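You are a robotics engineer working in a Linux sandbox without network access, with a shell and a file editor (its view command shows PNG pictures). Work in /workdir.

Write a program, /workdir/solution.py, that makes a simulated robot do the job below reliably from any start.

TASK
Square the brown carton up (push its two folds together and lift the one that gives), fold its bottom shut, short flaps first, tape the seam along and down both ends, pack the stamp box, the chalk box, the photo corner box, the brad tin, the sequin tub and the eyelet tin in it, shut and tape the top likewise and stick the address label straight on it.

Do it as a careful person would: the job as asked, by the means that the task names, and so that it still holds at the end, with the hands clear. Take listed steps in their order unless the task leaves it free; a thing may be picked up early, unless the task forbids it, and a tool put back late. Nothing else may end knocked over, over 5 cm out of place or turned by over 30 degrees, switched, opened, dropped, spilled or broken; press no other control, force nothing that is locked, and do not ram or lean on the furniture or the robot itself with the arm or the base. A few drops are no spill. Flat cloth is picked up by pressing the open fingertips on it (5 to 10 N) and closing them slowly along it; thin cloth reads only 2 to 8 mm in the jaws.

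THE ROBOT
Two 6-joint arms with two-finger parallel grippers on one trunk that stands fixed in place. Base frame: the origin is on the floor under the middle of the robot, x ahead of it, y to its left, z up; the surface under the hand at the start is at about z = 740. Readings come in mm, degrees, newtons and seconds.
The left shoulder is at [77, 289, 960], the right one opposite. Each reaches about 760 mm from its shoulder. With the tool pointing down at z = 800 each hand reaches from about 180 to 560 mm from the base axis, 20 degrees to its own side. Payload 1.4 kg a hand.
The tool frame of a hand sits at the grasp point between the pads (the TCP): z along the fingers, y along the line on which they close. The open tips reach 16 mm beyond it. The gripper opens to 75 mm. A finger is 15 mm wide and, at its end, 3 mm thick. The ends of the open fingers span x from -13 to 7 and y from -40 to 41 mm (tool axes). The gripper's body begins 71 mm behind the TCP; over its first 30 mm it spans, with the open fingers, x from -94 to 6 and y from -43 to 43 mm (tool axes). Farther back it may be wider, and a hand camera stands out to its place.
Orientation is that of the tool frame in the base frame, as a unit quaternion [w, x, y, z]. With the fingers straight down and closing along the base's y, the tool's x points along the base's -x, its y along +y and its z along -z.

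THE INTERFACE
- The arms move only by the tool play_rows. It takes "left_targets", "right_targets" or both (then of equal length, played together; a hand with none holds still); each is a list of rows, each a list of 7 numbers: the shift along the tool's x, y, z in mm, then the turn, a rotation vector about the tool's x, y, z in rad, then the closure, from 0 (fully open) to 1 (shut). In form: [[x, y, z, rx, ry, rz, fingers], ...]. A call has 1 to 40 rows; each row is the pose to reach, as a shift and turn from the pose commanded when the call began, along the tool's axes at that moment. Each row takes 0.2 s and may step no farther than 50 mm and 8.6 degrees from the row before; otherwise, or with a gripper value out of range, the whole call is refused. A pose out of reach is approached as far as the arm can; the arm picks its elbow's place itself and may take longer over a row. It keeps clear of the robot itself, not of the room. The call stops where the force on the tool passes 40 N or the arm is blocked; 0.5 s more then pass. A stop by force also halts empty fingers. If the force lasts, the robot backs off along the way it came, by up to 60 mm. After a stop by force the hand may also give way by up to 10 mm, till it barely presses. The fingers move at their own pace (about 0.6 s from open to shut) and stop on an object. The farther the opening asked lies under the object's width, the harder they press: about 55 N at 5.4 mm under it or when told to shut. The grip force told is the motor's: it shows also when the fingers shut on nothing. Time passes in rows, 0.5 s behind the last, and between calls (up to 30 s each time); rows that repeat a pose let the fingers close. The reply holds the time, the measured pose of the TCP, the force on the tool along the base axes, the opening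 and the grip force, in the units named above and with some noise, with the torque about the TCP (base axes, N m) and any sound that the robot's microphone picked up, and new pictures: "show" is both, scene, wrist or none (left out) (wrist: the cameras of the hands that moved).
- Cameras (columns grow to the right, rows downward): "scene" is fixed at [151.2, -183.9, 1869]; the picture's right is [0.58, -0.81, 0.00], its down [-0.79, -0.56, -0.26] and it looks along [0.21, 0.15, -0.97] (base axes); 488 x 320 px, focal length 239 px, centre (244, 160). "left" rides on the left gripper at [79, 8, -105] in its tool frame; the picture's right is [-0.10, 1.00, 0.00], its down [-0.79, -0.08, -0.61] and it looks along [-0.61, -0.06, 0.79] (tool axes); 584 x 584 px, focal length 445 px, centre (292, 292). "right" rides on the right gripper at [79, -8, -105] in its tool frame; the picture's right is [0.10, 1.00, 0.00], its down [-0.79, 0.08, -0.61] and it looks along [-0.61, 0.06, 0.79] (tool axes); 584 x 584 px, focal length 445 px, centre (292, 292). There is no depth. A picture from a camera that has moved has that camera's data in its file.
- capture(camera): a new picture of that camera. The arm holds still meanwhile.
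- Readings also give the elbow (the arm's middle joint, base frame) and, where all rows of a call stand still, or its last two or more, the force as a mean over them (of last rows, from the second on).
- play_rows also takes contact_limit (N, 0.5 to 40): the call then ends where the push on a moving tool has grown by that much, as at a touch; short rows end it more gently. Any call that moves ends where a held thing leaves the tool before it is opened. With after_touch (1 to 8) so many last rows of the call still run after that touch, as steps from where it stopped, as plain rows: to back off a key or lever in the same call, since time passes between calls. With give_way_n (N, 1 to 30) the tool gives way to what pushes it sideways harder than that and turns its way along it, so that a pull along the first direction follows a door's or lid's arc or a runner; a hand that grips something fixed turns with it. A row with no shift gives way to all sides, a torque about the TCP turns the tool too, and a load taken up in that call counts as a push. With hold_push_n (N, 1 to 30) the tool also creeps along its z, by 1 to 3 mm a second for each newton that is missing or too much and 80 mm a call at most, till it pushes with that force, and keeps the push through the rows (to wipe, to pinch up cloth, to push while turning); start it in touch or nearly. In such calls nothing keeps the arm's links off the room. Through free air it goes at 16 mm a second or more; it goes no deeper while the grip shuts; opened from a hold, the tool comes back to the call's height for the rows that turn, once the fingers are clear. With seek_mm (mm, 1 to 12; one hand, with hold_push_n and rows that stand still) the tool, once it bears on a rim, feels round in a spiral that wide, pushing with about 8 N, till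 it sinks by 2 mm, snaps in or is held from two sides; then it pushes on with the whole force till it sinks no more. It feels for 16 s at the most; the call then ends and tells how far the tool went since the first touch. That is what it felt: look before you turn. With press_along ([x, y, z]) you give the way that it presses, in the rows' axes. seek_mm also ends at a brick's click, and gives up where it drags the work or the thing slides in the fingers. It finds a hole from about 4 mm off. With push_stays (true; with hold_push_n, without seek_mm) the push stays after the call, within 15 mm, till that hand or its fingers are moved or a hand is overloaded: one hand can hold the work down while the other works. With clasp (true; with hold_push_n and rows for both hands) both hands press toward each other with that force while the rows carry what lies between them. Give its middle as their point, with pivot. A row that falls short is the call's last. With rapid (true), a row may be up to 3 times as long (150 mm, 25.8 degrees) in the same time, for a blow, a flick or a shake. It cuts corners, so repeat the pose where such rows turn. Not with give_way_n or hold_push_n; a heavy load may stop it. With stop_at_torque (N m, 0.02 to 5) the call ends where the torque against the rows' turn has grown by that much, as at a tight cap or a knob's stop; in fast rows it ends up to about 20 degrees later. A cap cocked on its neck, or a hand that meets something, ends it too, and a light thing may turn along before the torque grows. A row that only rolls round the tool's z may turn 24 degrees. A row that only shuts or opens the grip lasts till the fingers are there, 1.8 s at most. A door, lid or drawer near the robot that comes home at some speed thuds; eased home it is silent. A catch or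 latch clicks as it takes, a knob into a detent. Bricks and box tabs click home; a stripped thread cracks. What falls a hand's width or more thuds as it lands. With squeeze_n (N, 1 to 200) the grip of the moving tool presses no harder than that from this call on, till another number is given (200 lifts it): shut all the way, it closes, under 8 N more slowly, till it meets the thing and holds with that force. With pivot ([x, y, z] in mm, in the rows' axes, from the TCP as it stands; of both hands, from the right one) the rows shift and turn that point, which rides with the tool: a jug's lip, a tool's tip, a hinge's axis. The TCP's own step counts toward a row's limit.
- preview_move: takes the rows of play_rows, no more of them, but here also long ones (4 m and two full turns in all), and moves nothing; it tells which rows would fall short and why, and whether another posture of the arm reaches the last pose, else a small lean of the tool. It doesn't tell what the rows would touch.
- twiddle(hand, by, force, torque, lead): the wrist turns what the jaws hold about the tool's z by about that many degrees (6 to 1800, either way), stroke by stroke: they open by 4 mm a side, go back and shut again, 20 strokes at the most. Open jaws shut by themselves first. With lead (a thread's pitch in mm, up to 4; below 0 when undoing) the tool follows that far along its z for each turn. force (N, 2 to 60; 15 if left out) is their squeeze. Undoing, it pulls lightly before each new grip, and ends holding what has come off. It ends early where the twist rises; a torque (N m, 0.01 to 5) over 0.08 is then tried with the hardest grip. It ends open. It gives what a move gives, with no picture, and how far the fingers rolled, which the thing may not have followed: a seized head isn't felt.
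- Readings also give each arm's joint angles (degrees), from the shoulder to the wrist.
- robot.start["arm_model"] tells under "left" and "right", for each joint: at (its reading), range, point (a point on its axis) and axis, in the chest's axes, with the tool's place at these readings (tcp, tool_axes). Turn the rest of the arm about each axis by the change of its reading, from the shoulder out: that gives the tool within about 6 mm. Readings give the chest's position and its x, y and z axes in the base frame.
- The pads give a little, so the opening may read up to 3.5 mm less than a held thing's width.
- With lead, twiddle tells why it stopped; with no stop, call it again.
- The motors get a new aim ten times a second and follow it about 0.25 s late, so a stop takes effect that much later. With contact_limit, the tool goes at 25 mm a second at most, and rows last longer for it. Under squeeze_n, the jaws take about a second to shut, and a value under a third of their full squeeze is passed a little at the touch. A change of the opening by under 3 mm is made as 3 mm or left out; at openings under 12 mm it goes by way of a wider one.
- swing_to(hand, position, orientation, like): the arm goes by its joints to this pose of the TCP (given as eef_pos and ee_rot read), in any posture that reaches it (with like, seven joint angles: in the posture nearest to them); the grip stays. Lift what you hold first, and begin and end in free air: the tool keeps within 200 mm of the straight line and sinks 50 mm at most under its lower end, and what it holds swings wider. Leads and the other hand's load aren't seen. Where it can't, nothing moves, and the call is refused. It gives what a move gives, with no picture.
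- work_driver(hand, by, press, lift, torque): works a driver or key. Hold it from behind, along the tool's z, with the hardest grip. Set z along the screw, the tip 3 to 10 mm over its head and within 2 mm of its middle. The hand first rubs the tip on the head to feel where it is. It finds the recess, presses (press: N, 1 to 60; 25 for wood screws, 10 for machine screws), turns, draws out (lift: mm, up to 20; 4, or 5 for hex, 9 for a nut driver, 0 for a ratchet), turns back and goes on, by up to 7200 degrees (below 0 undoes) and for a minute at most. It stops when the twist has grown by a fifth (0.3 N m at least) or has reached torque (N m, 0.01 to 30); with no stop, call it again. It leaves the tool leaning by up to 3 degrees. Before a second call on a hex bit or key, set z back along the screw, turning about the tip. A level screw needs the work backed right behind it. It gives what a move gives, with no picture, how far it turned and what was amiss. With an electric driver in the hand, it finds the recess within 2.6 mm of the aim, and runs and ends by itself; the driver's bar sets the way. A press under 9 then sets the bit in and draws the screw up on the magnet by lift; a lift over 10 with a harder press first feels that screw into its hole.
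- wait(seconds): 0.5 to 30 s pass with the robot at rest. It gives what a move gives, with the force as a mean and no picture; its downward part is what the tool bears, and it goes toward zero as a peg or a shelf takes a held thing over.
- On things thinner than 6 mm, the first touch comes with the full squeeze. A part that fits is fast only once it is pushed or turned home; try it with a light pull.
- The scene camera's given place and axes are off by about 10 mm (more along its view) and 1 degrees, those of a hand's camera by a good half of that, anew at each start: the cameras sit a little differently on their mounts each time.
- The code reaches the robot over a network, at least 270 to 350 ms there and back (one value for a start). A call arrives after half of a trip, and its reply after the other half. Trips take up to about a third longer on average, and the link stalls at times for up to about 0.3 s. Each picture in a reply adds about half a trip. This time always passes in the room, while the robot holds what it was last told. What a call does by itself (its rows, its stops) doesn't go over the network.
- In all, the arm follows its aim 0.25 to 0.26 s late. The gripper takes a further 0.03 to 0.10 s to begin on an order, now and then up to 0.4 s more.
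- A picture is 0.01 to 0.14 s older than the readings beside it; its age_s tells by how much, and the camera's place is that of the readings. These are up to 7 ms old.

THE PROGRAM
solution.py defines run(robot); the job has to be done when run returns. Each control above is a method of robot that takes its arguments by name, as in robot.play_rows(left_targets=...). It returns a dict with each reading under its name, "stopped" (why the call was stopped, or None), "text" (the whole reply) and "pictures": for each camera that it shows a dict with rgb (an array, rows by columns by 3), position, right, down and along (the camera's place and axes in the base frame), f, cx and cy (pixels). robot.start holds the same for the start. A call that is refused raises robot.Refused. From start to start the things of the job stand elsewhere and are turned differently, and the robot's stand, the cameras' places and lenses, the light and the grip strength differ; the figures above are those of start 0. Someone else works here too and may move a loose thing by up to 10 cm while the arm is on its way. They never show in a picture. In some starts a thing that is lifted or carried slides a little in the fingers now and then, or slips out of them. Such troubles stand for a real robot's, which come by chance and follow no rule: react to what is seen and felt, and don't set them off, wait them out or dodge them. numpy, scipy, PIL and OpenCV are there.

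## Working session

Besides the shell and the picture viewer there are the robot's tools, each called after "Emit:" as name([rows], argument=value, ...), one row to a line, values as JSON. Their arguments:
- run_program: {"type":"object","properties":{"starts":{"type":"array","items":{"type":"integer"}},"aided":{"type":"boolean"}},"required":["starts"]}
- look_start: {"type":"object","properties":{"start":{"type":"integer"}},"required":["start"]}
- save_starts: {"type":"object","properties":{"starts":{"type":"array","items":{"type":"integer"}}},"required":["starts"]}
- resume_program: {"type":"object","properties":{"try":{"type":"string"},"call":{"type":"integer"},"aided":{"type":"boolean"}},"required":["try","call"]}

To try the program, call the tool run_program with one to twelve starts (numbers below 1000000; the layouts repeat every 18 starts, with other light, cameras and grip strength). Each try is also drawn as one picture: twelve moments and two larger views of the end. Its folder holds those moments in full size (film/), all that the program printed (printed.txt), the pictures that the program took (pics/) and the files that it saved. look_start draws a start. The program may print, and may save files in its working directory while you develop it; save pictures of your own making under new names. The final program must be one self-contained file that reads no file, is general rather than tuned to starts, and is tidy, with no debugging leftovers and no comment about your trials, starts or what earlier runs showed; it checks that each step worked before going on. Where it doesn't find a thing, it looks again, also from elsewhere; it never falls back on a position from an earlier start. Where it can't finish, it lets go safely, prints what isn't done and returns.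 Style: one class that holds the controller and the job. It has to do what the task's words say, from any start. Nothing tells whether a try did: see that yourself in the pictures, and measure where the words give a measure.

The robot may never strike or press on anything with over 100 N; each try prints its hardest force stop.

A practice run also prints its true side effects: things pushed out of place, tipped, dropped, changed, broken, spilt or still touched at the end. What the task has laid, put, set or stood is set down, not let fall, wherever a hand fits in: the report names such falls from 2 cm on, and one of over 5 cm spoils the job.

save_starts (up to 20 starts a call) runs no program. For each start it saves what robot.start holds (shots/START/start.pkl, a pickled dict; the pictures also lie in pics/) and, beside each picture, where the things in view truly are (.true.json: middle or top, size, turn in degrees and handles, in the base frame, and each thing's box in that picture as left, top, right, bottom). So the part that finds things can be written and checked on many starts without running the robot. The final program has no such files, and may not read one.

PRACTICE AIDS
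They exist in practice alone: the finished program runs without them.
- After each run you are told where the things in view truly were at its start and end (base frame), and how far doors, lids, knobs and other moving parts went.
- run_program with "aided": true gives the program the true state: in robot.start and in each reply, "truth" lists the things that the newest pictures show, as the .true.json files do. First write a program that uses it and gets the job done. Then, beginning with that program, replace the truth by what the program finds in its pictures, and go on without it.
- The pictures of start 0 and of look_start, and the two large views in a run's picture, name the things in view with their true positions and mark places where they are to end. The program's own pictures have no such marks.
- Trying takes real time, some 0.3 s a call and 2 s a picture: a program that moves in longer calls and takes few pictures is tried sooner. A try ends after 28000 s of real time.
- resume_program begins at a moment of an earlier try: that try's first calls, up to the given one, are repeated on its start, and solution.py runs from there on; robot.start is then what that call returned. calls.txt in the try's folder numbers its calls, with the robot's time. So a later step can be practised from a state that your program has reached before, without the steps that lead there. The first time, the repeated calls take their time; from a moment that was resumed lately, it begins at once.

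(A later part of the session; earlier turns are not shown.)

View /workdir/v/a.png

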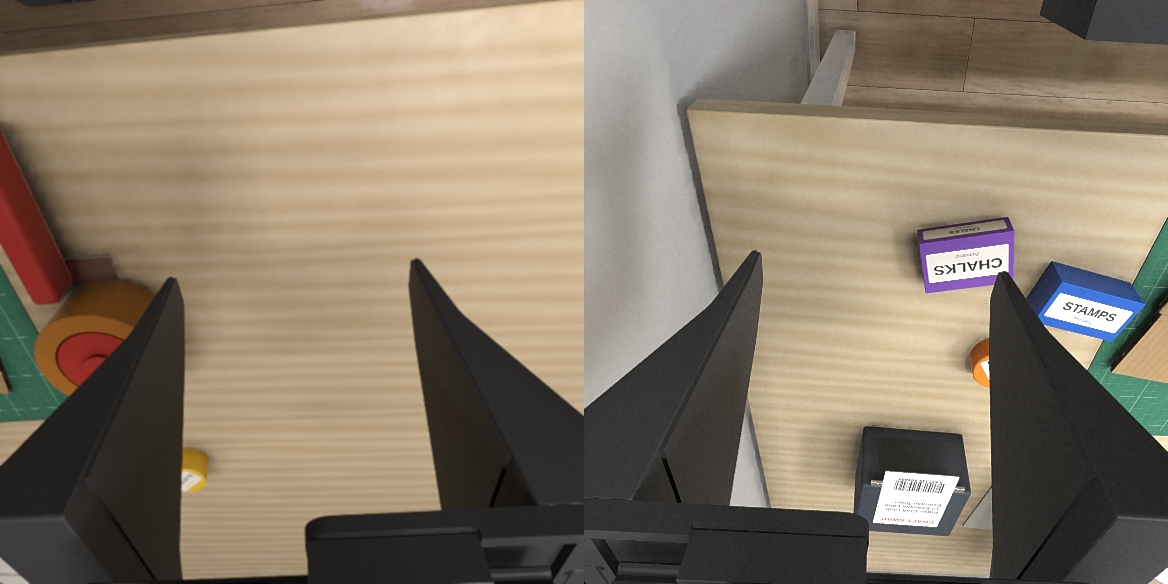

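```bash
mkdir -p /workdir/dev && cd /workdir/dev && cat > kin.py <<'E'
import numpy as np, pickle
from scipy.spatial.transform import Rotation as Rot
S=pickle.load(open('/workdir/shots/0/start.pkl','rb'))
class Kin:
    def __init__(s,side,start=S):
        m=start['arm_model'][side]; idx=[0,1,3,4,5,6]
        s.at=np.radians(np.array(m['at'])[idx]); s.rng=np.radians(np.array(m['range'])[idx])
        s.pt=np.array(m['point'])[idx]+[0,0,960.]; s.ax=np.array(m['axis'])[idx]; s.ax/=np.linalg.norm(s.ax,axis=1)[:,None]
        s.p0=np.array(m['tcp'])+[0,0,960.]; s.R0=Rot.from_matrix(np.array(m['tool_axes']).T).as_matrix()
    def fk(s,q,jac=False):
        R=np.eye(3);t=np.zeros(3);A=[];P=[]
        for a,p,d in zip(s.ax,s.pt,q-s.at):
            A.append(R@a);P.append(R@p+t)
            K=np.array([[0,-a[2],a[1]],[a[2],0,-a[0]],[-a[1],a[0],0]])
            r=np.eye(3)+np.sin(d)*K+(1-np.cos(d))*K@K
            t=R@(p-r@p)+t;R=R@r
        p=R@s.p0+t;Rt=R@s.R0
        if not jac: return p,Rt
        A=np.array(A);P=np.array(P)
        return p,Rt,np.vstack([np.cross(A,p-P).T,A.T]),P
    def ik(s,p,R,q0=None,n=60,margin=0):
        q=(s.at if q0 is None else q0).copy()
        for i in range(n):
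            pp,RR,J,_=s.fk(q,True)
            e=np.r_[p-pp,200*Rot.from_matrix(R@RR.T).as_rotvec()];J=J.copy();J[3:]*=200
            if np.linalg.norm(e)<0.05:break
            dq=J.T@np.linalg.solve(J@J.T+25*np.eye(6),e)
            dq*=min(1,0.4/np.abs(dq).max())
            q=np.clip(q+dq,s.rng[:,0]+margin,s.rng[:,1]-margin)
        return q,np.linalg.norm(e)
def frame(z,x=None,y=None):
    z=np.array(z,float);z/=np.linalg.norm(z)
    if x is not None:
        x=np.array(x,float);x-=z*(x@z);x/=np.linalg.norm(x);y=np.cross(z,x)
    else:
        y=np.array(y,float);y-=z*(y@z);y/=np.linalg.norm(y);x=np.cross(y,z)
    return np.c_[x,y,z]
if __name__=='__main__':
    np.set_printoptions(precision=1,suppress=True,linewidth=150)
    k=Kin('left')
    q=np.radians([0,0,90,0,90,0.]);p,R,J,P=k.fk(q,True);print(p,R,P,J[3:].T)
    # reach, tool down
    for z in [750,800,850,900,950,1000,1050,1100,1150]:
        ok=[r for r in range(100,800,10) if k.ik(np.array([60+r,300,z]),frame([0,0,-1],x=[-1,0,0]))[1]<1]
        print(z,min(ok) if ok else None,max(ok) if ok else None)
    for tilt in [15,30,45,60,90]:
      t=np.radians(tilt);o=[]
      for z in [750,800,850,900,950,1000,1050,1100,1150]:
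        ok=[r for r in range(100,900,10) if k.ik(np.array([60+r,300,z]),frame([np.sin(t),0,-np.cos(t)],y=[0,1,0]))[1]<1]
        o.append((z,min(ok) if ok else None,max(ok) if ok else None))
      print(tilt,o)
E
python3 kin.py
```

```text
[ 565.3  300.  1240. ] [[ 0.  0.  1.]
 [-0.  1. -0.]
 [-1. -0.  0.]] [[  60.   300.   919.1]
 [  80.   300.   960. ]
 [  80.   300.  1224. ]
 [ 325.   300.  1284. ]
 [ 399.   300.  1323.5]
 [ 434.3  300.  1284.1]] [[ 0.  0. -1.]
 [ 0.  1.  0.]
 [ 0.  1. -0.]
 [ 0.  1.  0.]
 [-0.  0.  1.]
 [-1.  0. -0.]]
750 100 490
800 100 480
850 100 470
900 100 450
950 100 410
1000 100 350
1050 None None
1100 None None
1150 None None
15 [(750, 120, 550), (800, 100, 550), (850, 100, 530), (900, 100, 520), (950, 100, 500), (1000, 100, 460), (1050, 120, 410), (1100, None, None), (1150, None, None)]
30 [(750, 190, 610), (800, 150, 610), (850, 100, 600), (900, 100, 590), (950, 100, 570), (1000, 100, 540), (1050, 100, 500), (1100, 120, 460), (1150, 210, 360)]
45 [(750, 250, 670), (800, 240, 670), (850, 140, 660), (900, 110, 650), (950, 100, 630), (1000, 100, 610), (1050, 100, 580), (1100, 100, 540), (1150, 110, 490)]
60 [(750, 330, 720), (800, 300, 720), (850, 280, 720), (900, 180, 710), (950, 160, 700), (1000, 110, 680), (1050, 100, 660), (1100, 100, 620), (1150, 100, 580)]
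90 [(750, 590, 750), (800, 560, 760), (850, 530, 770), (900, 470, 770), (950, 340, 770), (1000, 240, 770), (1050, 220, 750), (1100, 180, 740), (1150, 120, 720)]
```

```bash
cd /workdir/dev && cat > lib0.py <<'E'
import numpy as np, cv2, time, pickle
from scipy.spatial.transform import Rotation as Rot
np.set_printoptions(precision=1,suppress=True,linewidth=170)
def unit(v):
    v=np.array(v,float);return v/np.linalg.norm(v)
def frame(z,x=None,y=None):
    z=unit(z)
    if x is not None:
        x=np.array(x,float);x=unit(x-z*(x@z));y=np.cross(z,x)
    else:
        y=np.array(y,float);y=unit(y-z*(y@z));x=np.cross(y,z)
    return np.c_[x,y,z]
def rotm(axis,deg): return Rot.from_rotvec(unit(axis)*np.radians(deg)).as_matrix()
def quat2R(q): return Rot.from_quat([q[1],q[2],q[3],q[0]]).as_matrix()
def R2quat(R):
    q=Rot.from_matrix(R).as_quat();return [float(q[3]),float(q[0]),float(q[1]),float(q[2])]
def rv(R): return Rot.from_matrix(R).as_rotvec()
def down(yaw=0,tilt=0,side=0):
    "tool down; yaw about z; tilt>0 swings the fingers forward"
    return rotm([0,0,1],yaw)@rotm([0,-1,0],tilt)@rotm([1,0,0],side)@np.diag([-1.,1,-1])
class Bot:
    def __init__(s,robot):
        s.r=robot;s.last=robot.start;s.cmd={};s.grip={}
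        for h in('left','right'):
            s.cmd[h]=s.pose(h);s.grip[h]=float(np.clip(1-s.last[h+'_width']/75,0,1))
            if s.grip[h]<0.02:s.grip[h]=0.
    def pose(s,h): return np.array(s.last[h+'_eef_pos'],float),quat2R(s.last[h+'_ee_rot'])
    def force(s,h): return np.array(s.last[h+'_wrist_force'])
    def take(s,r):
        s.last={**s.last,**r};return r
    def say(s,tag=''):
        o=f"[{tag}] t={s.last['time']:.1f} stop={s.last.get('stopped')}"
        for h in('left','right'):
            p,R=s.pose(h);cp,cR=s.cmd[h]
            o+=f"\n   {h[0]} p{p} e{p-cp} er{np.degrees(rv(R@cR.T))} F{s.force(h)} w{s.last[h+'_width']} g{s.last[h+'_grasp_force']}"
        print(o)
    def path(s,step=30,astep=7,hold=0,**kw):
        "kw: left=[(p,R,g),...], right=[...], equal length; rest to play_rows"
        W={h:kw.pop(h) for h in('left','right') if h in kw}
        n=len(next(iter(W.values())));cur={h:(*s.cmd[h],s.grip[h]) for h in W};rows={h:[] for h in W}
        for i in range(n):
            nx={}
            for h in W:
                w=tuple(W[h][i])+(None,)*3
                nx[h]=tuple(cur[h][j] if w[j] is None else (np.array(w[j],float) if j<2 else w[j]) for j in range(3))
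            k=max(1,*[int(np.ceil(max(np.linalg.norm(nx[h][0]-cur[h][0])/step,np.degrees(np.linalg.norm(rv(nx[h][1]@cur[h][1].T)))/astep)-1e-6)) for h in W])
            for h in W:
                d=rv(nx[h][1]@cur[h][1].T)
                for j in range(1,k+1):
                    f=j/k;rows[h].append((cur[h][0]+f*(nx[h][0]-cur[h][0]),Rot.from_rotvec(f*d).as_matrix()@cur[h][1],nx[h][2]))
            cur=nx
        for h in W: rows[h]+=[rows[h][-1]]*hold
        N=len(next(iter(rows.values())));show=kw.pop('show',None)
        for a in range(0,N,40):
            args=dict(kw)
            if show and a+40>=N:args['show']=show
            for h in W:
                p0,R0=s.cmd[h]
                args[h+'_targets']=[[*map(float,R0.T@(p-p0)),*map(float,rv(R0.T@R)),float(g)] for p,R,g in rows[h][a:a+40]]
            r=s.take(s.r.play_rows(**args))
            for h in W:
                p,R,g=rows[h][a:a+40][-1];s.cmd[h]=(p,R);s.grip[h]=g
            if r['stopped']:
                print('STOP',r['stopped'])
                for h in W:s.cmd[h]=s.pose(h)
                break
        return r
    def go(s,h,p=None,R=None,g=None,**kw): return s.path(**{h:[(p,R,g)]},**kw)
    def snap(s,c): return s.take(s.r.capture(camera=c))['pictures'][c]
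E
cat > mk.sh <<'E'
#!/bin/bash
cd /workdir/dev; cat "$@" > /workdir/solution.py; python3 -m py_compile /workdir/solution.py
E
chmod +x mk.sh
cat > e1.py <<'E'
def run(robot):
    b=Bot(robot);b.say('start')
    r=b.path(left=[([400,200,1000],down(-30,30))],right=[([300,-330,980],down(0,0))],hold=2,show='both');print(r['text']);print([k for k in r]);b.say()
    r=b.go('left',[480,130,950],down(-25,25),hold=2,show='wrist');b.say()
    r=b.go('left',[500,60,900],down(-10,25),hold=2,show='wrist');b.say()
    r=b.go('left',[400,280,930],down(0,0),hold=2,show='wrist');b.say()
    r=b.go('left',[420,330,860],down(-60,20),hold=2,show='wrist');b.say()
    r=b.go('left',[480,300,830],down(-90,30),hold=2,show='wrist');b.say()
    r=b.go('right',[450,-420,900],down(0,10),hold=2,show='wrist');b.say()
    print(robot.preview_move(left_targets=[[0,0,-400,0,0,0,0]])['text'])
    print(robot.wait(seconds=1)['text'])
E
./mk.sh lib0.py e1.py
```

```text
(no output)
```

Emit:
run_program(starts=[1], aided=true)

```text
start 1: the program ran to its end; ended at 21 s after 9 calls; force stops 0; side effects: none; picture: runs/003_start1/film.png
truly, at the start (base frame, mm): brown carton middle [325.0, 70.0, 743.0], turned -90.0 degrees; stamp box middle [219.0, -313.0, 755.0], turned 95.0 degrees; brown carton inside top [280.0, 70.0, 825.0], turned -90.0 degrees; chalk box middle [358.0, -280.0, 751.0], turned -110.0 degrees; photo corner box middle [498.0, -302.0, 757.0], turned 98.0 degrees; brad tin middle [348.0, -384.0, 752.0], turned -78.0 degrees; sequin tub middle [362.0, -471.0, 759.0], turned 23.0 degrees; eyelet tin middle [542.0, 438.0, 755.0], turned 54.0 degrees; address label middle [445.0, -408.0, 815.0], turned -90.0 degrees; brown carton front bottom flap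 middle [234.0, 70.0, 743.0], turned to 0.0 degrees (shut 90.0, open 0.0); brown carton left bottom flap middle [238.0, 100.0, 750.0], turned to 0.0 degrees (shut 90.0, open 0.0); brown carton left wall middle [325.0, 100.0, 750.0], turned to 2.0 degrees (shut 90.0, open 0.0); brown carton back bottom flap middle [234.0, -90.0, 753.0], turned to 0.0 degrees (shut 90.0, open 0.0); brown carton back wall middle [325.0, -90.0, 753.0], turned to 178.0 degrees (shut 90.0, open 0.0); label feeder middle [471.0, -408.0, 777.0], turned -90.0 degrees; brown carton left top flap middle [412.0, 100.0, 750.0], turned to 0.0 degrees (shut 90.0, open 0.0)
truly, at the end (base frame, mm): stamp box middle [219.0, -313.0, 755.0], turned 95.0 degrees; brown carton inside top [280.0, 70.0, 825.0], turned -90.0 degrees; chalk box middle [358.0, -280.0, 751.0], turned -110.0 degrees; photo corner box middle [498.0, -302.0, 757.0], turned 98.0 degrees; brad tin middle [348.0, -384.0, 752.0], turned -78.0 degrees; sequin tub middle [362.0, -471.0, 759.0], turned 23.0 degrees; eyelet tin middle [542.0, 438.0, 755.0], turned 54.0 degrees; address label middle [445.0, -408.0, 815.0], turned -90.0 degrees; label feeder middle [471.0, -408.0, 777.0], turned -90.0 degrees; red tape gun middle [349.0, 272.0, 769.0], turned 0.0 degrees; brown carton left top flap middle [412.0, 100.0, 750.0], turned to 0.0 degrees (shut 90.0, open 0.0); brown carton front top flap middle [416.0, 70.0, 743.0], turned to 0.0 degrees (shut 90.0, open 0.0); brown carton left wall middle [325.0, 100.0, 750.0], turned to 2.0 degrees (shut 90.0, open 0.0); brown carton left bottom flap middle [238.0, 100.0, 750.0], turned to 0.0 degrees (shut 90.0, open 0.0); carton leaflet middle [644.0, -10.0, 873.0], turned -90.0 degrees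; brown carton back top flap middle [416.0, -90.0, 753.0], turned to 0.0 degrees (shut 90.0, open 0.0)
truly, parts that move: brown carton front bottom flap turns from 90 (shut) to 0 (open) degrees: 0 at the start, 0 to 0 on the way, 0 at the end; brown carton left bottom flap turns from 90 (shut) to 0 (open) degrees: 0 at the start, 0 to 0 on the way, 0 at the end; brown carton left wall turns from 90 (shut) to 0 (open) degrees: 2 at the start, 2 to 2 on the way, 2 at the end; brown carton back bottom flap turns from 90 (shut) to 0 (open) degrees: 0 at the start, 0 to 0 on the way, 0 at the end; brown carton back wall turns from 90 (shut) to 0 (open) degrees: 178 at the start, 178 to 178 on the way, 178 at the end; brown carton left top flap turns from 90 (shut) to 0 (open) degrees: 0 at the start, 0 to 0 on the way, 0 at the end; brown carton front top flap turns from 90 (shut) to 0 (open) degrees: 0 at the start, 0 to 0 on the way, 0 at the end; brown carton right wall turns from 90 (shut) to 0 (open) degrees: 2 at the start, 2 to 2 on the way, 2 at the end
nts allow a turn about the tool's z of", "right joints allow a turn about the tool's z of", 'chest position', 'chest axes', 'truth', 'pictures']
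[] t=2.7 stop=None
   l p[400.6 201.2 995.4] e[ 0.6  1.2 -4.6] er[1.  1.9 1.1] F[ 7.8 -1.5  3.5] w74.9 g0.0
   r p[ 309.1 -328.4  976.7] e[ 9.1  1.6 -3.3] er[ 0.3 -0.9 -0.1] F[8.  0.  2.5] w74.9 g0.0
[] t=5.2 stop=None
   l p[479.1 128.4 951.6] e[-0.9 -1.6  1.6] er[-0.5 -0.4 -0.8] F[-6.9  3.7 -3.5] w74.9 g0.1
   r p[ 308.8 -328.5  976.7] e[ 8.8  1.5 -3.3] er[ 0.3 -0.8 -0.1] F[7.7 1.3 2.2] w74.9 g0.0
[] t=7.3 stop=None
   l p[494.2  61.7 902.7] e[-5.8  1.7  2.7] er[-0.   0.9 -1.2] F[-7.6  5.6 -1. ] w74.9 g0.2
   r p[ 308.2 -328.7  976.4] e[ 8.2  1.3 -3.6] er[ 0.3 -0.8 -0.2] F[7.5 0.2 2. ] w74.9 g0.1
[] t=10.6 stop=None
   l p[407.9 279.7 922. ] e[ 7.9 -0.3 -8. ] er[ 0.9 -0.1  0.6] F[10.2 -0.5  0.4] w74.9 g0.0
   r p[ 307.9 -328.8  976.4] e[ 7.9  1.2 -3.6] er[ 0.3 -0.8 -0.2] F[7.3 0.3 0.9] w74.9 g0.0
[] t=13.8 stop=None
   l p[417.1 330.3 855.6] e[-2.9  0.3 -4.4] er[0.7 1.9 0.8] F[6.  0.6 0.2] w74.9 g0.0
   r p[ 307.8 -328.8  976.2] e[ 7.8  1.2 -3.8] er[ 0.2 -0.7 -0.2] F[6.3 0.5 0.9] w74.9 g0.1
[] t=16.2 stop=None
   l p[479.8 304.9 834.2] e[-0.2  4.9  4.2] er[ 1.2 -0.9  0.8] F[-9.3 -3.1  0.9] w74.9 g0.1
   r p[ 307.5 -328.9  976.2] e[ 7.5  1.1 -3.8] er[ 0.2 -0.7 -0.2] F[6.1 0.6 2. ] w74.9 g0.1
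[] t=19.0 stop=None
   l p[479.7 304.8 834.3] e[-0.3  4.8  4.3] er[ 1.1 -0.9  0.7] F[-8.9 -2.5  0.8] w74.9 g0.0
   r p[ 440.4 -416.2  901.1] e[-9.6  3.8  1.1] er[-0.2  1.4 -0.4] F[-9.6  4.  -1.4] w74.9 g0.0
left hand would fall short: row 1 (row 1: joint 4 at its end (1 is at the shoulder); short by 276.0 mm and 0.0 degrees; no clear posture reaches the last pose from here)
time: 21.3
left_eef_pos: [480.0, 304.7, 834.4]
left_ee_rot: [0.183, 0.682, 0.688, -0.17]
left_wrist_force: [-9.3, -2.3, -0.3]
left_mean force: [-9.42, -2.1, 0.26]
left_moment: [0.13, -0.07, 0.09]
left_width: 74.9
left_grasp_force: 0.1
left_joint angles: [-6.4, 39.0, 0.0, 85.7, 57.4, 61.2, -96.4]
left_elbow: [245.0, 321.1, 1165.0]
right_eef_pos: [440.7, -416.4, 901.3]
right_ee_rot: [0.076, 0.003, 0.997, -0.002]
right_wrist_force: [-9.5, 3.0, -1.7]
right_mean force: [-9.35, 3.87, -1.52]
right_moment: [-0.04, 0.14, -0.07]
right_width: 74.9
right_grasp_force: 0.0
right_joint angles: [-16.2, 31.0, 0.0, 82.0, 58.6, 87.8, -15.7]
right_elbow: [210.0, -343.1, 1186.0]
chest position: [0.1, -0.0, 960.0]
chest axes: [[1.0, 0.0, 0.0], [0.0, 1.0, 0.0], [0.0, 0.0, 1.0]]
```

```bash
cd /workdir; ls -R runs/003_start1; head -c 2500 runs/003_start1/printed.txt; cat runs/003_start1/calls.txt | cut -c1-300
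cat > dev/tile.py <<'E'
import sys,cv2,numpy as np
# tile.py out cols scale files...  (wrist pictures are turned upright)
out,cols,sc=sys.argv[1],int(sys.argv[2]),float(sys.argv[3]);ims=[]
for f in sys.argv[4:]:
    im=cv2.imread(f)
    if ('left' in f or 'right' in f) and im.shape[0]==584: im=im[::-1,::-1].copy()
    im=cv2.resize(im,None,fx=sc,fy=sc,interpolation=cv2.INTER_CUBIC if sc>1 else cv2.INTER_AREA)
    cv2.putText(im,f.split('/')[-1][:-4],(3,14),0,0.5,(0,0,255),1);ims.append(im)
H=max(i.shape[0] for i in ims);W=max(i.shape[1] for i in ims)
ims=[cv2.copyMakeBorder(i,0,H-i.shape[0],0,W-i.shape[1],0) for i in ims]
while len(ims)%cols:ims.append(np.zeros_like(ims[0]))
cv2.imwrite(out,np.vstack([np.hstack(ims[i:i+cols]) for i in range(0,len(ims),cols)]))
E
```

```text
runs/003_start1:
calls.txt
film
film.png
pics
printed.txt
solution.py

runs/003_start1/film:
00_0s.png
01_0s.png
02_3s.png
03_3s.png
04_11s.png
05_11s.png
06_16s.png
07_16s.png
08_21s.png
09_21s.png
10_21s.png
11_21s.png

runs/003_start1/pics:
000_left.json
000_left.png
000_right.json
000_right.png
000_scene.json
000_scene.png
001_left.json
001_left.png
001_right.json
001_right.png
001_scene.json
001_scene.png
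002_left.json
002_left.png
003_left.json
003_left.png
004_left.json
004_left.png
006_left.json
006_left.png
007_left.json
007_left.png
009_right.json
009_right.png
[start] t=0.0 stop=None
   l p[273.4  25.6 956.1] e[0. 0. 0.] er[0. 0. 0.] F[-0.1 -0.8  0.7] w74.9 g0.1
   r p[ 338.8 -302.3  953.3] e[0. 0. 0.] er[0. 0. 0.] F[ 0.2 -0.2  0. ] w74.9 g0.0
time: 2.7
left_eef_pos: [400.6, 201.2, 995.4]
left_ee_rot: [0.233, 0.242, 0.94, -0.061]
left_wrist_force: [7.8, -1.5, 3.5]
left_mean force: [7.25, -2.48, 3.03]
left_moment: [0.08, 0.15, 0.1]
left_width: 74.9
left_grasp_force: 0.0
left_joint angles: [14.6, 2.4, 0.0, 100.3, 50.2, 83.2, -12.7]
left_elbow: [90.1, 292.1, 1224.2]
right_eef_pos: [309.1, -328.4, 976.7]
right_ee_rot: [0.008, 0.001, 1.0, 0.003]
right_wrist_force: [8.0, 0.0, 2.5]
right_mean force: [7.64, 0.8, 2.08]
right_moment: [0.05, -0.17, -0.1]
right_width: 74.9
right_grasp_force: 0.0
right_joint angles: [-5.7, 4.0, 0.0, 101.1, 74.0, 89.7, -5.6]
right_elbow: [98.1, -304.1, 1223.0]
left joints allow a turn about the tool's z of: [110.0, -140.0]
right joints allow a turn about the tool's z of: [130.0, -120.0]
chest position: [0.1, -0.0, 960.0]
chest axes: [[1.0, 0.0, 0.0], [0.0, 1.0, 0.0], [0.0, 0.0, 1.0]]
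['stopped', 'text', 'time', 'left_eef_pos', 'left_ee_rot', 'left_wrist_force', 'left_mean force', 'left_moment', 'left_width', 'left_grasp_force', 'left_joint angles', 'left_elbow', 'right_eef_pos', 'right_ee_rot', 'right_wrist_force', 'right_mean force', 'right_moment', 'right_width', 'right_grasp_force', 'right_joint angles', 'right_elbow', "left joints allow a turn about the tool's z of", "right joints allow a turn about the tool's z of", 'chest position', 'chest axes', 'truth', 'pictures']
[] t=2.7 stop=None
   l p[400.6 201.2 995.4] e[ 0.6  1.2 -4.6] er[1.  1.9 1.1] F[ 7.8 -1.5  3.5] w74.9 g0.0
   r p[ 309.1 -328.4  976.7] e[ 9.1  1.6 -3.3] er[ 0.3 -0.9 -0.1] F[8.  0.  2.5] w74.9 g0.0
[] t=5.2 stop=None
   l p[479.1 128.4 951.6] e[-0.9 -1.6  1.6] er[-0.5 -0.4 -0.8] F[-6.9  3.7 -3.5] w74.9 g0.1
   r p[ 308.8 -328.5  976.7] e[ 8.8  1.5 -3.3] er[ 0.3 -0.8 -0.1] F[7.7 1.3 2.2] w74.9 g0.0
[] t=7.3 stop=None
   l p[494.2  61.7 902.7] e[-5.8  1.7  2.7] er[-0.   0.9 -1.2] F[-7.6  5.6 -1. ] w74.9 g0.2
   r p[ 308.2 -328.7  976.4] e[ 8.2  1.3 -3.6] er[ 0.3 -0.8 -0.2] F[7.5 0.2 2. ] w74.9 g0.1
[] t=10.6 stop=None
   l p[407.9 279.7 922. ] e[ 7.9 -0.3 -8. ] er[ 0.9 -0.1  0.6] F[10.2 -0.5  0.4] w74.9 g0.0
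   r p[ 307.9 -328.8  976.4] e[ 7.9  1.2 -3.6] er[ 0.3 -0.8 -0.2] F[7.3 0.3 0.9] w74.9 g0.0
[] t=13.8 stop=None
   l p[417.1 330.3 855.6] e[-2.9  0.3 -4.4] er[0.7 1.9 0.8] F[6.  0.6 0.2] w74.9 g0.0
   r p[ 307.8 -328.8 1 2.7 s play_rows
2 5.2 s play_rows
3 7.3 s play_rows
4 10.6 s play_rows
5 13.8 s play_rows
6 16.2 s play_rows
7 19.0 s play_rows
8 19.5 s preview_move
9 21.3 s wait
```

```bash
cd /workdir; P=runs/003_start1/pics; python3 dev/tile.py v/a.png 3 1 $P/001_left.png $P/002_left.png $P/003_left.png $P/004_left.png $P/006_left.png $P/007_left.png
```

```text
(no output)
```

View /workdir/v/a.png

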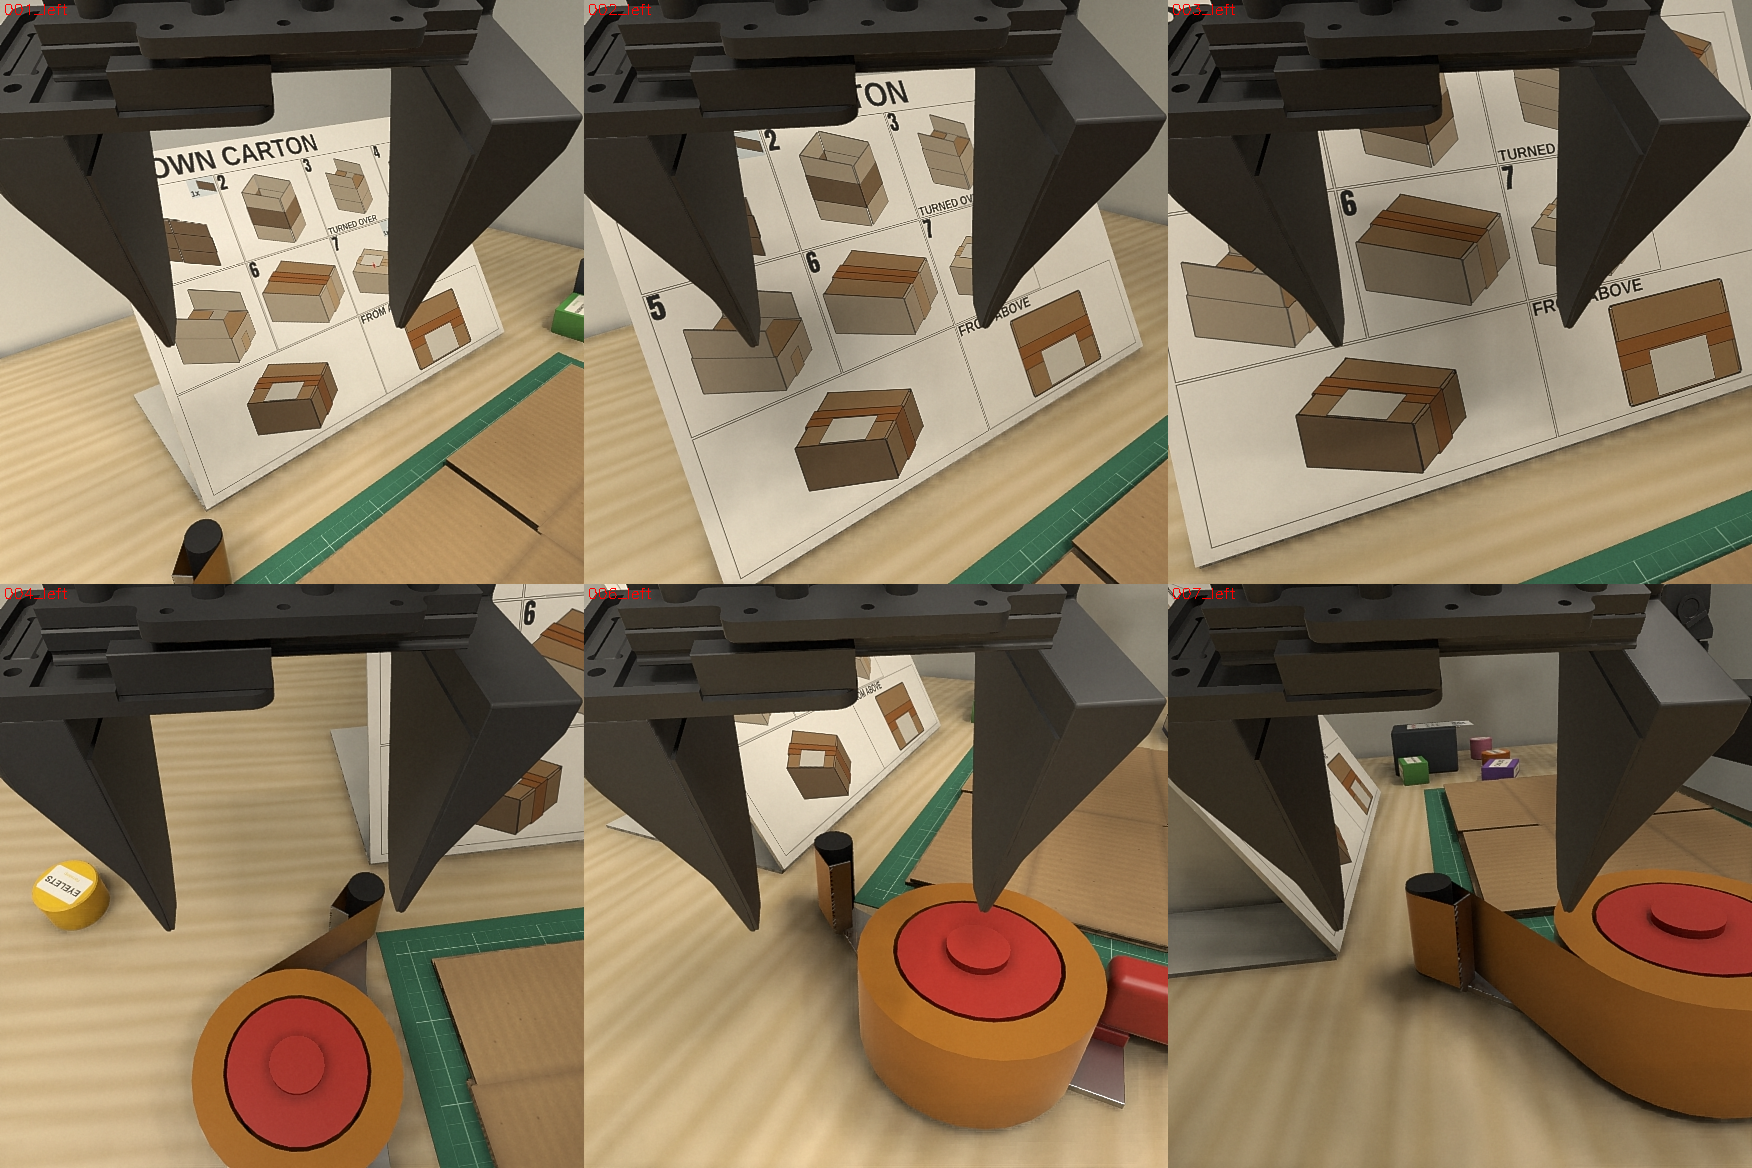

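View /workdir/runs/003_start1/film.png

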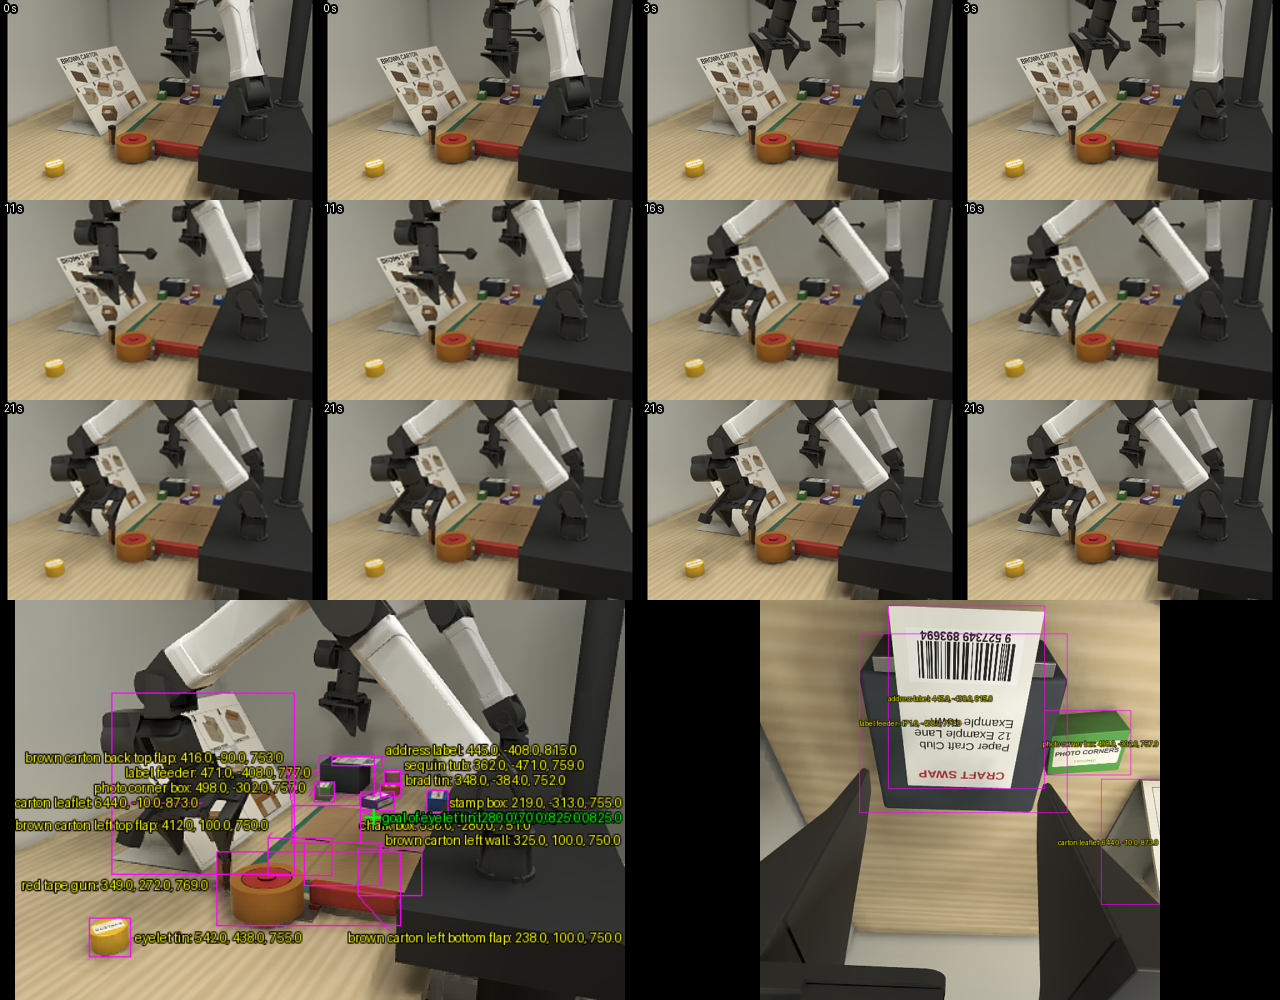

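```bash
cd /workdir/dev && cat > e1.py <<'E'
def run(robot):
    b=Bot(robot)
    r=b.path(left=[([340,40,1090],down(-10,52))],right=[([300,-330,980],down(0,0))],hold=2,show='wrist');b.say()
    r=b.go('left',[440,20,1040],down(-10,52),hold=2,show='wrist');b.say()
    r=b.go('left',[400,280,960],down(0,-25),hold=2,show='wrist');b.say()
    r=b.go('left',[470,290,860],down(0,-15),hold=2,show='wrist');b.say()
    r=b.go('left',[510,260,830],down(0,-5),hold=2,show='wrist');b.say()
    r=b.go('left',[330,270,860],down(0,-15),hold=2,show='wrist');b.say()
    r=b.go('left',[330,270,860],down(70,15),hold=2,show='wrist');b.say()
    r=b.go('left',[300,300,830],down(-80,40),hold=2,show='wrist');b.say()
    r=b.go('right',[430,-400,880],down(-70,30),hold=2,show='wrist');b.say()
    r=b.go('right',[400,-400,860],down(0,40),hold=2,show='wrist');b.say()
    pickle.dump(r['truth'],open('truth.pkl','wb'))
E
./mk.sh lib0.py e1.py
```

```text
(no output)
```

Emit:
run_program(starts=[1], aided=true)

```text
start 1: the program ran to its end; ended at 32 s after 10 calls; force stops 0; side effects: none; picture: runs/004_start1/film.png
truly, at the start (base frame, mm): brown carton middle [325.0, 70.0, 743.0], turned -90.0 degrees; stamp box middle [219.0, -313.0, 755.0], turned 95.0 degrees; brown carton inside top [280.0, 70.0, 825.0], turned -90.0 degrees; chalk box middle [358.0, -280.0, 751.0], turned -110.0 degrees; photo corner box middle [498.0, -302.0, 757.0], turned 98.0 degrees; brad tin middle [348.0, -384.0, 752.0], turned -78.0 degrees; sequin tub middle [362.0, -471.0, 759.0], turned 23.0 degrees; eyelet tin middle [542.0, 438.0, 755.0], turned 54.0 degrees; address label middle [445.0, -408.0, 815.0], turned -90.0 degrees; brown carton front bottom flap middle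 [234.0, 70.0, 743.0], turned to 0.0 degrees (shut 90.0, open 0.0); brown carton left bottom flap middle [238.0, 100.0, 750.0], turned to 0.0 degrees (shut 90.0, open 0.0); brown carton left wall middle [325.0, 100.0, 750.0], turned to 2.0 degrees (shut 90.0, open 0.0); brown carton back bottom flap middle [234.0, -90.0, 753.0], turned to 0.0 degrees (shut 90.0, open 0.0); brown carton back wall middle [325.0, -90.0, 753.0], turned to 178.0 degrees (shut 90.0, open 0.0); label feeder middle [471.0, -408.0, 777.0], turned -90.0 degrees; brown carton left top flap middle [412.0, 100.0, 750.0], turned to 0.0 degrees (shut 90.0, open 0.0)
truly, at the end (base frame, mm): brown carton middle [325.0, 70.0, 743.0], turned -90.0 degrees; stamp box middle [219.0, -313.0, 755.0], turned 95.0 degrees; brown carton inside top [280.0, 70.0, 825.0], turned -90.0 degrees; chalk box middle [358.0, -280.0, 751.0], turned -110.0 degrees; photo corner box middle [498.0, -302.0, 757.0], turned 98.0 degrees; brad tin middle [348.0, -384.0, 752.0], turned -78.0 degrees; sequin tub middle [362.0, -471.0, 759.0], turned 23.0 degrees; eyelet tin middle [542.0, 438.0, 755.0], turned 54.0 degrees; address label middle [445.0, -408.0, 815.0], turned -90.0 degrees; red tape gun middle [349.0, 272.0, 769.0], turned 0.0 degrees; label feeder middle [471.0, -408.0, 777.0], turned -90.0 degrees; brown carton left top flap middle [412.0, 100.0, 750.0], turned to 0.0 degrees (shut 90.0, open 0.0); brown carton left wall middle [325.0, 100.0, 750.0], turned to 2.0 degrees (shut 90.0, open 0.0); brown carton left bottom flap middle [238.0, 100.0, 750.0], turned to 0.0 degrees (shut 90.0, open 0.0); brown carton back top flap middle [416.0, -90.0, 753.0], turned to 0.0 degrees (shut 90.0, open 0.0); brown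 carton back wall middle [325.0, -90.0, 753.0], turned to 178.0 degrees (shut 90.0, open 0.0)
truly, parts that move: brown carton front bottom flap turns from 90 (shut) to 0 (open) degrees: 0 at the start, 0 to 0 on the way, 0 at the end; brown carton left bottom flap turns from 90 (shut) to 0 (open) degrees: 0 at the start, 0 to 0 on the way, 0 at the end; brown carton left wall turns from 90 (shut) to 0 (open) degrees: 2 at the start, 2 to 2 on the way, 2 at the end; brown carton back bottom flap turns from 90 (shut) to 0 (open) degrees: 0 at the start, 0 to 0 on the way, 0 at the end; brown carton back wall turns from 90 (shut) to 0 (open) degrees: 178 at the start, 178 to 178 on the way, 178 at the end; brown carton left top flap turns from 90 (shut) to 0 (open) degrees: 0 at the start, 0 to 0 on the way, 0 at the end; brown carton right wall turns from 90 (shut) to 0 (open) degrees: 2 at the start, 2 to 2 on the way, 2 at the end; brown carton right bottom flap turns from 90 (shut) to 0 (open) degrees: -0 at the start, -0 to -0 on the way, -0 at the end
[] t=2.7 stop=None
   l p[ 341.    38.9 1085.1] e[ 1.  -1.1 -4.9] er[0.6 1.6 0.2] F[ 4.5 -4.2  4.8] w74.9 g0.0
   r p[ 309.  -328.6  976. ] e[ 9.   1.4 -4. ] er[ 0.3 -0.6 -0.3] F[ 7.4 -0.6  1.9] w74.9 g0.0
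[] t=5.1 stop=None
   l p[ 433.7   25.  1036.1] e[-6.3  5.  -3.9] er[1.1 0.8 0.9] F[-4.4  4.7 -3.6] w74.9 g0.1
   r p[ 308.7 -328.6  976. ] e[ 8.7  1.4 -4. ] er[ 0.3 -0.6 -0.3] F[7.1 0.7 1.6] w74.9 g0.0
[] t=7.9 stop=None
   l p[414.8 205.7 984. ] e[ 14.8 -74.3  24. ] er[ -1.1 -24.7  -1.9] F[-11.5   3.   -4.8] w74.9 g0.0
   r p[ 308.1 -328.6  975.6] e[ 8.1  1.4 -4.4] er[ 0.3 -0.5 -0.3] F[ 6.  -0.6  1.9] w74.9 g0.0
[] t=10.4 stop=None
   l p[504.8 206.3 921. ] e[ 34.8 -83.7  61. ] er[ -2.2 -21.4  -1.9] F[-12.1   2.1  -2.9] w74.9 g0.1
   r p[ 307.8 -328.7  975.6] e[ 7.8  1.3 -4.4] er[ 0.3 -0.5 -0.3] F[ 6.9 -0.6  1.2] w74.9 g0.1
[] t=12.1 stop=None
   l p[553.2 174.8 911. ] e[ 43.2 -85.2  81. ] er[ -2.6 -21.3  -3. ] F[-14.    3.7  -3.2] w74.9 g0.1
   r p[ 307.6 -328.8  975.6] e[ 7.6  1.2 -4.4] er[ 0.3 -0.5 -0.3] F[6.7 0.1 1.4] w74.9 g0.2
[] t=14.9 stop=None
   l p[381.  197.4 854.2] e[ 51.  -72.6  -5.8] er[ -0.9 -20.4  -2.8] F[ 8.4 -0.8 -1.1] w74.9 g0.0
   r p[ 307.2 -328.7  975.8] e[ 7.2  1.3 -4.2] er[ 0.3 -0.3 -0.3] F[6.5 0.4 1.9] w74.9 g0.0
[] t=18.6 stop=None
   l p[380.8 193.5 857. ] e[ 50.8 -76.5  -3. ] er[ -1.9 -20.4  -3.5] F[ 6.9 -2.2  0.2] w74.9 g0.0
   r p[ 306.9 -328.7  975.8] e[ 6.9  1.3 -4.2] er[ 0.3 -0.3 -0.3] F[5.5 1.1 1.2] w74.9 g0.1
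[] t=24.4 stop=None
   l p[369.1 223.2 824.2] e[ 69.1 -76.8  -5.8] er[ -1.5 -23.3  -1.6] F[-5.7 -3.3  1. ] w74.9 g0.1
   r p[ 306.5 -329.   975.7] e[ 6.5  1.  -4.3] er[ 0.3 -0.3 -0.3] F[5.4 0.1 1.3] w74.9 g0.1
[] t=28.1 stop=None
   l p[369.4 223.3 824.4] e[ 69.4 -76.7  -5.6] er[ -1.5 -23.4  -1.7] F[-5.2 -2.5  1.2] w74.9 g0.1
   r p[ 420.5 -395.9  883. ] e[-9.5  4.1  3. ] er[1.1 1.3 1.2] F[-5.4  0.2  0.7] w74.9 g0.1
[] t=31.7 stop=None
   l p[370.1 223.3 824.6] e[ 70.1 -76.7  -5.4] er[ -1.5 -23.4  -1.7] F[-5.1 -3.   1.6] w74.9 g0.0
   r p[ 397.6 -398.4  853.8] e[-2.4  1.6 -6.2] er[ 0.6  1.9 -0.9] F[ 7.8 -0.9 -0.7] w74.9 g0.0
```

```bash
cd /workdir; P=runs/004_start1/pics; ls $P/*.png | xargs -n1 basename | tr '\n' ' '; python3 dev/tile.py v/a.png 3 1 $(ls $P/*left.png | sed -n '2,3p;5p;7p') $(ls $P/*right.png | tail -2)
```

```text
000_left.png 000_right.png 000_scene.png 001_left.png 001_right.png 002_left.png 004_left.png 005_left.png 007_left.png 008_left.png 009_left.png 011_left.png 013_right.png 014_right.png 
```

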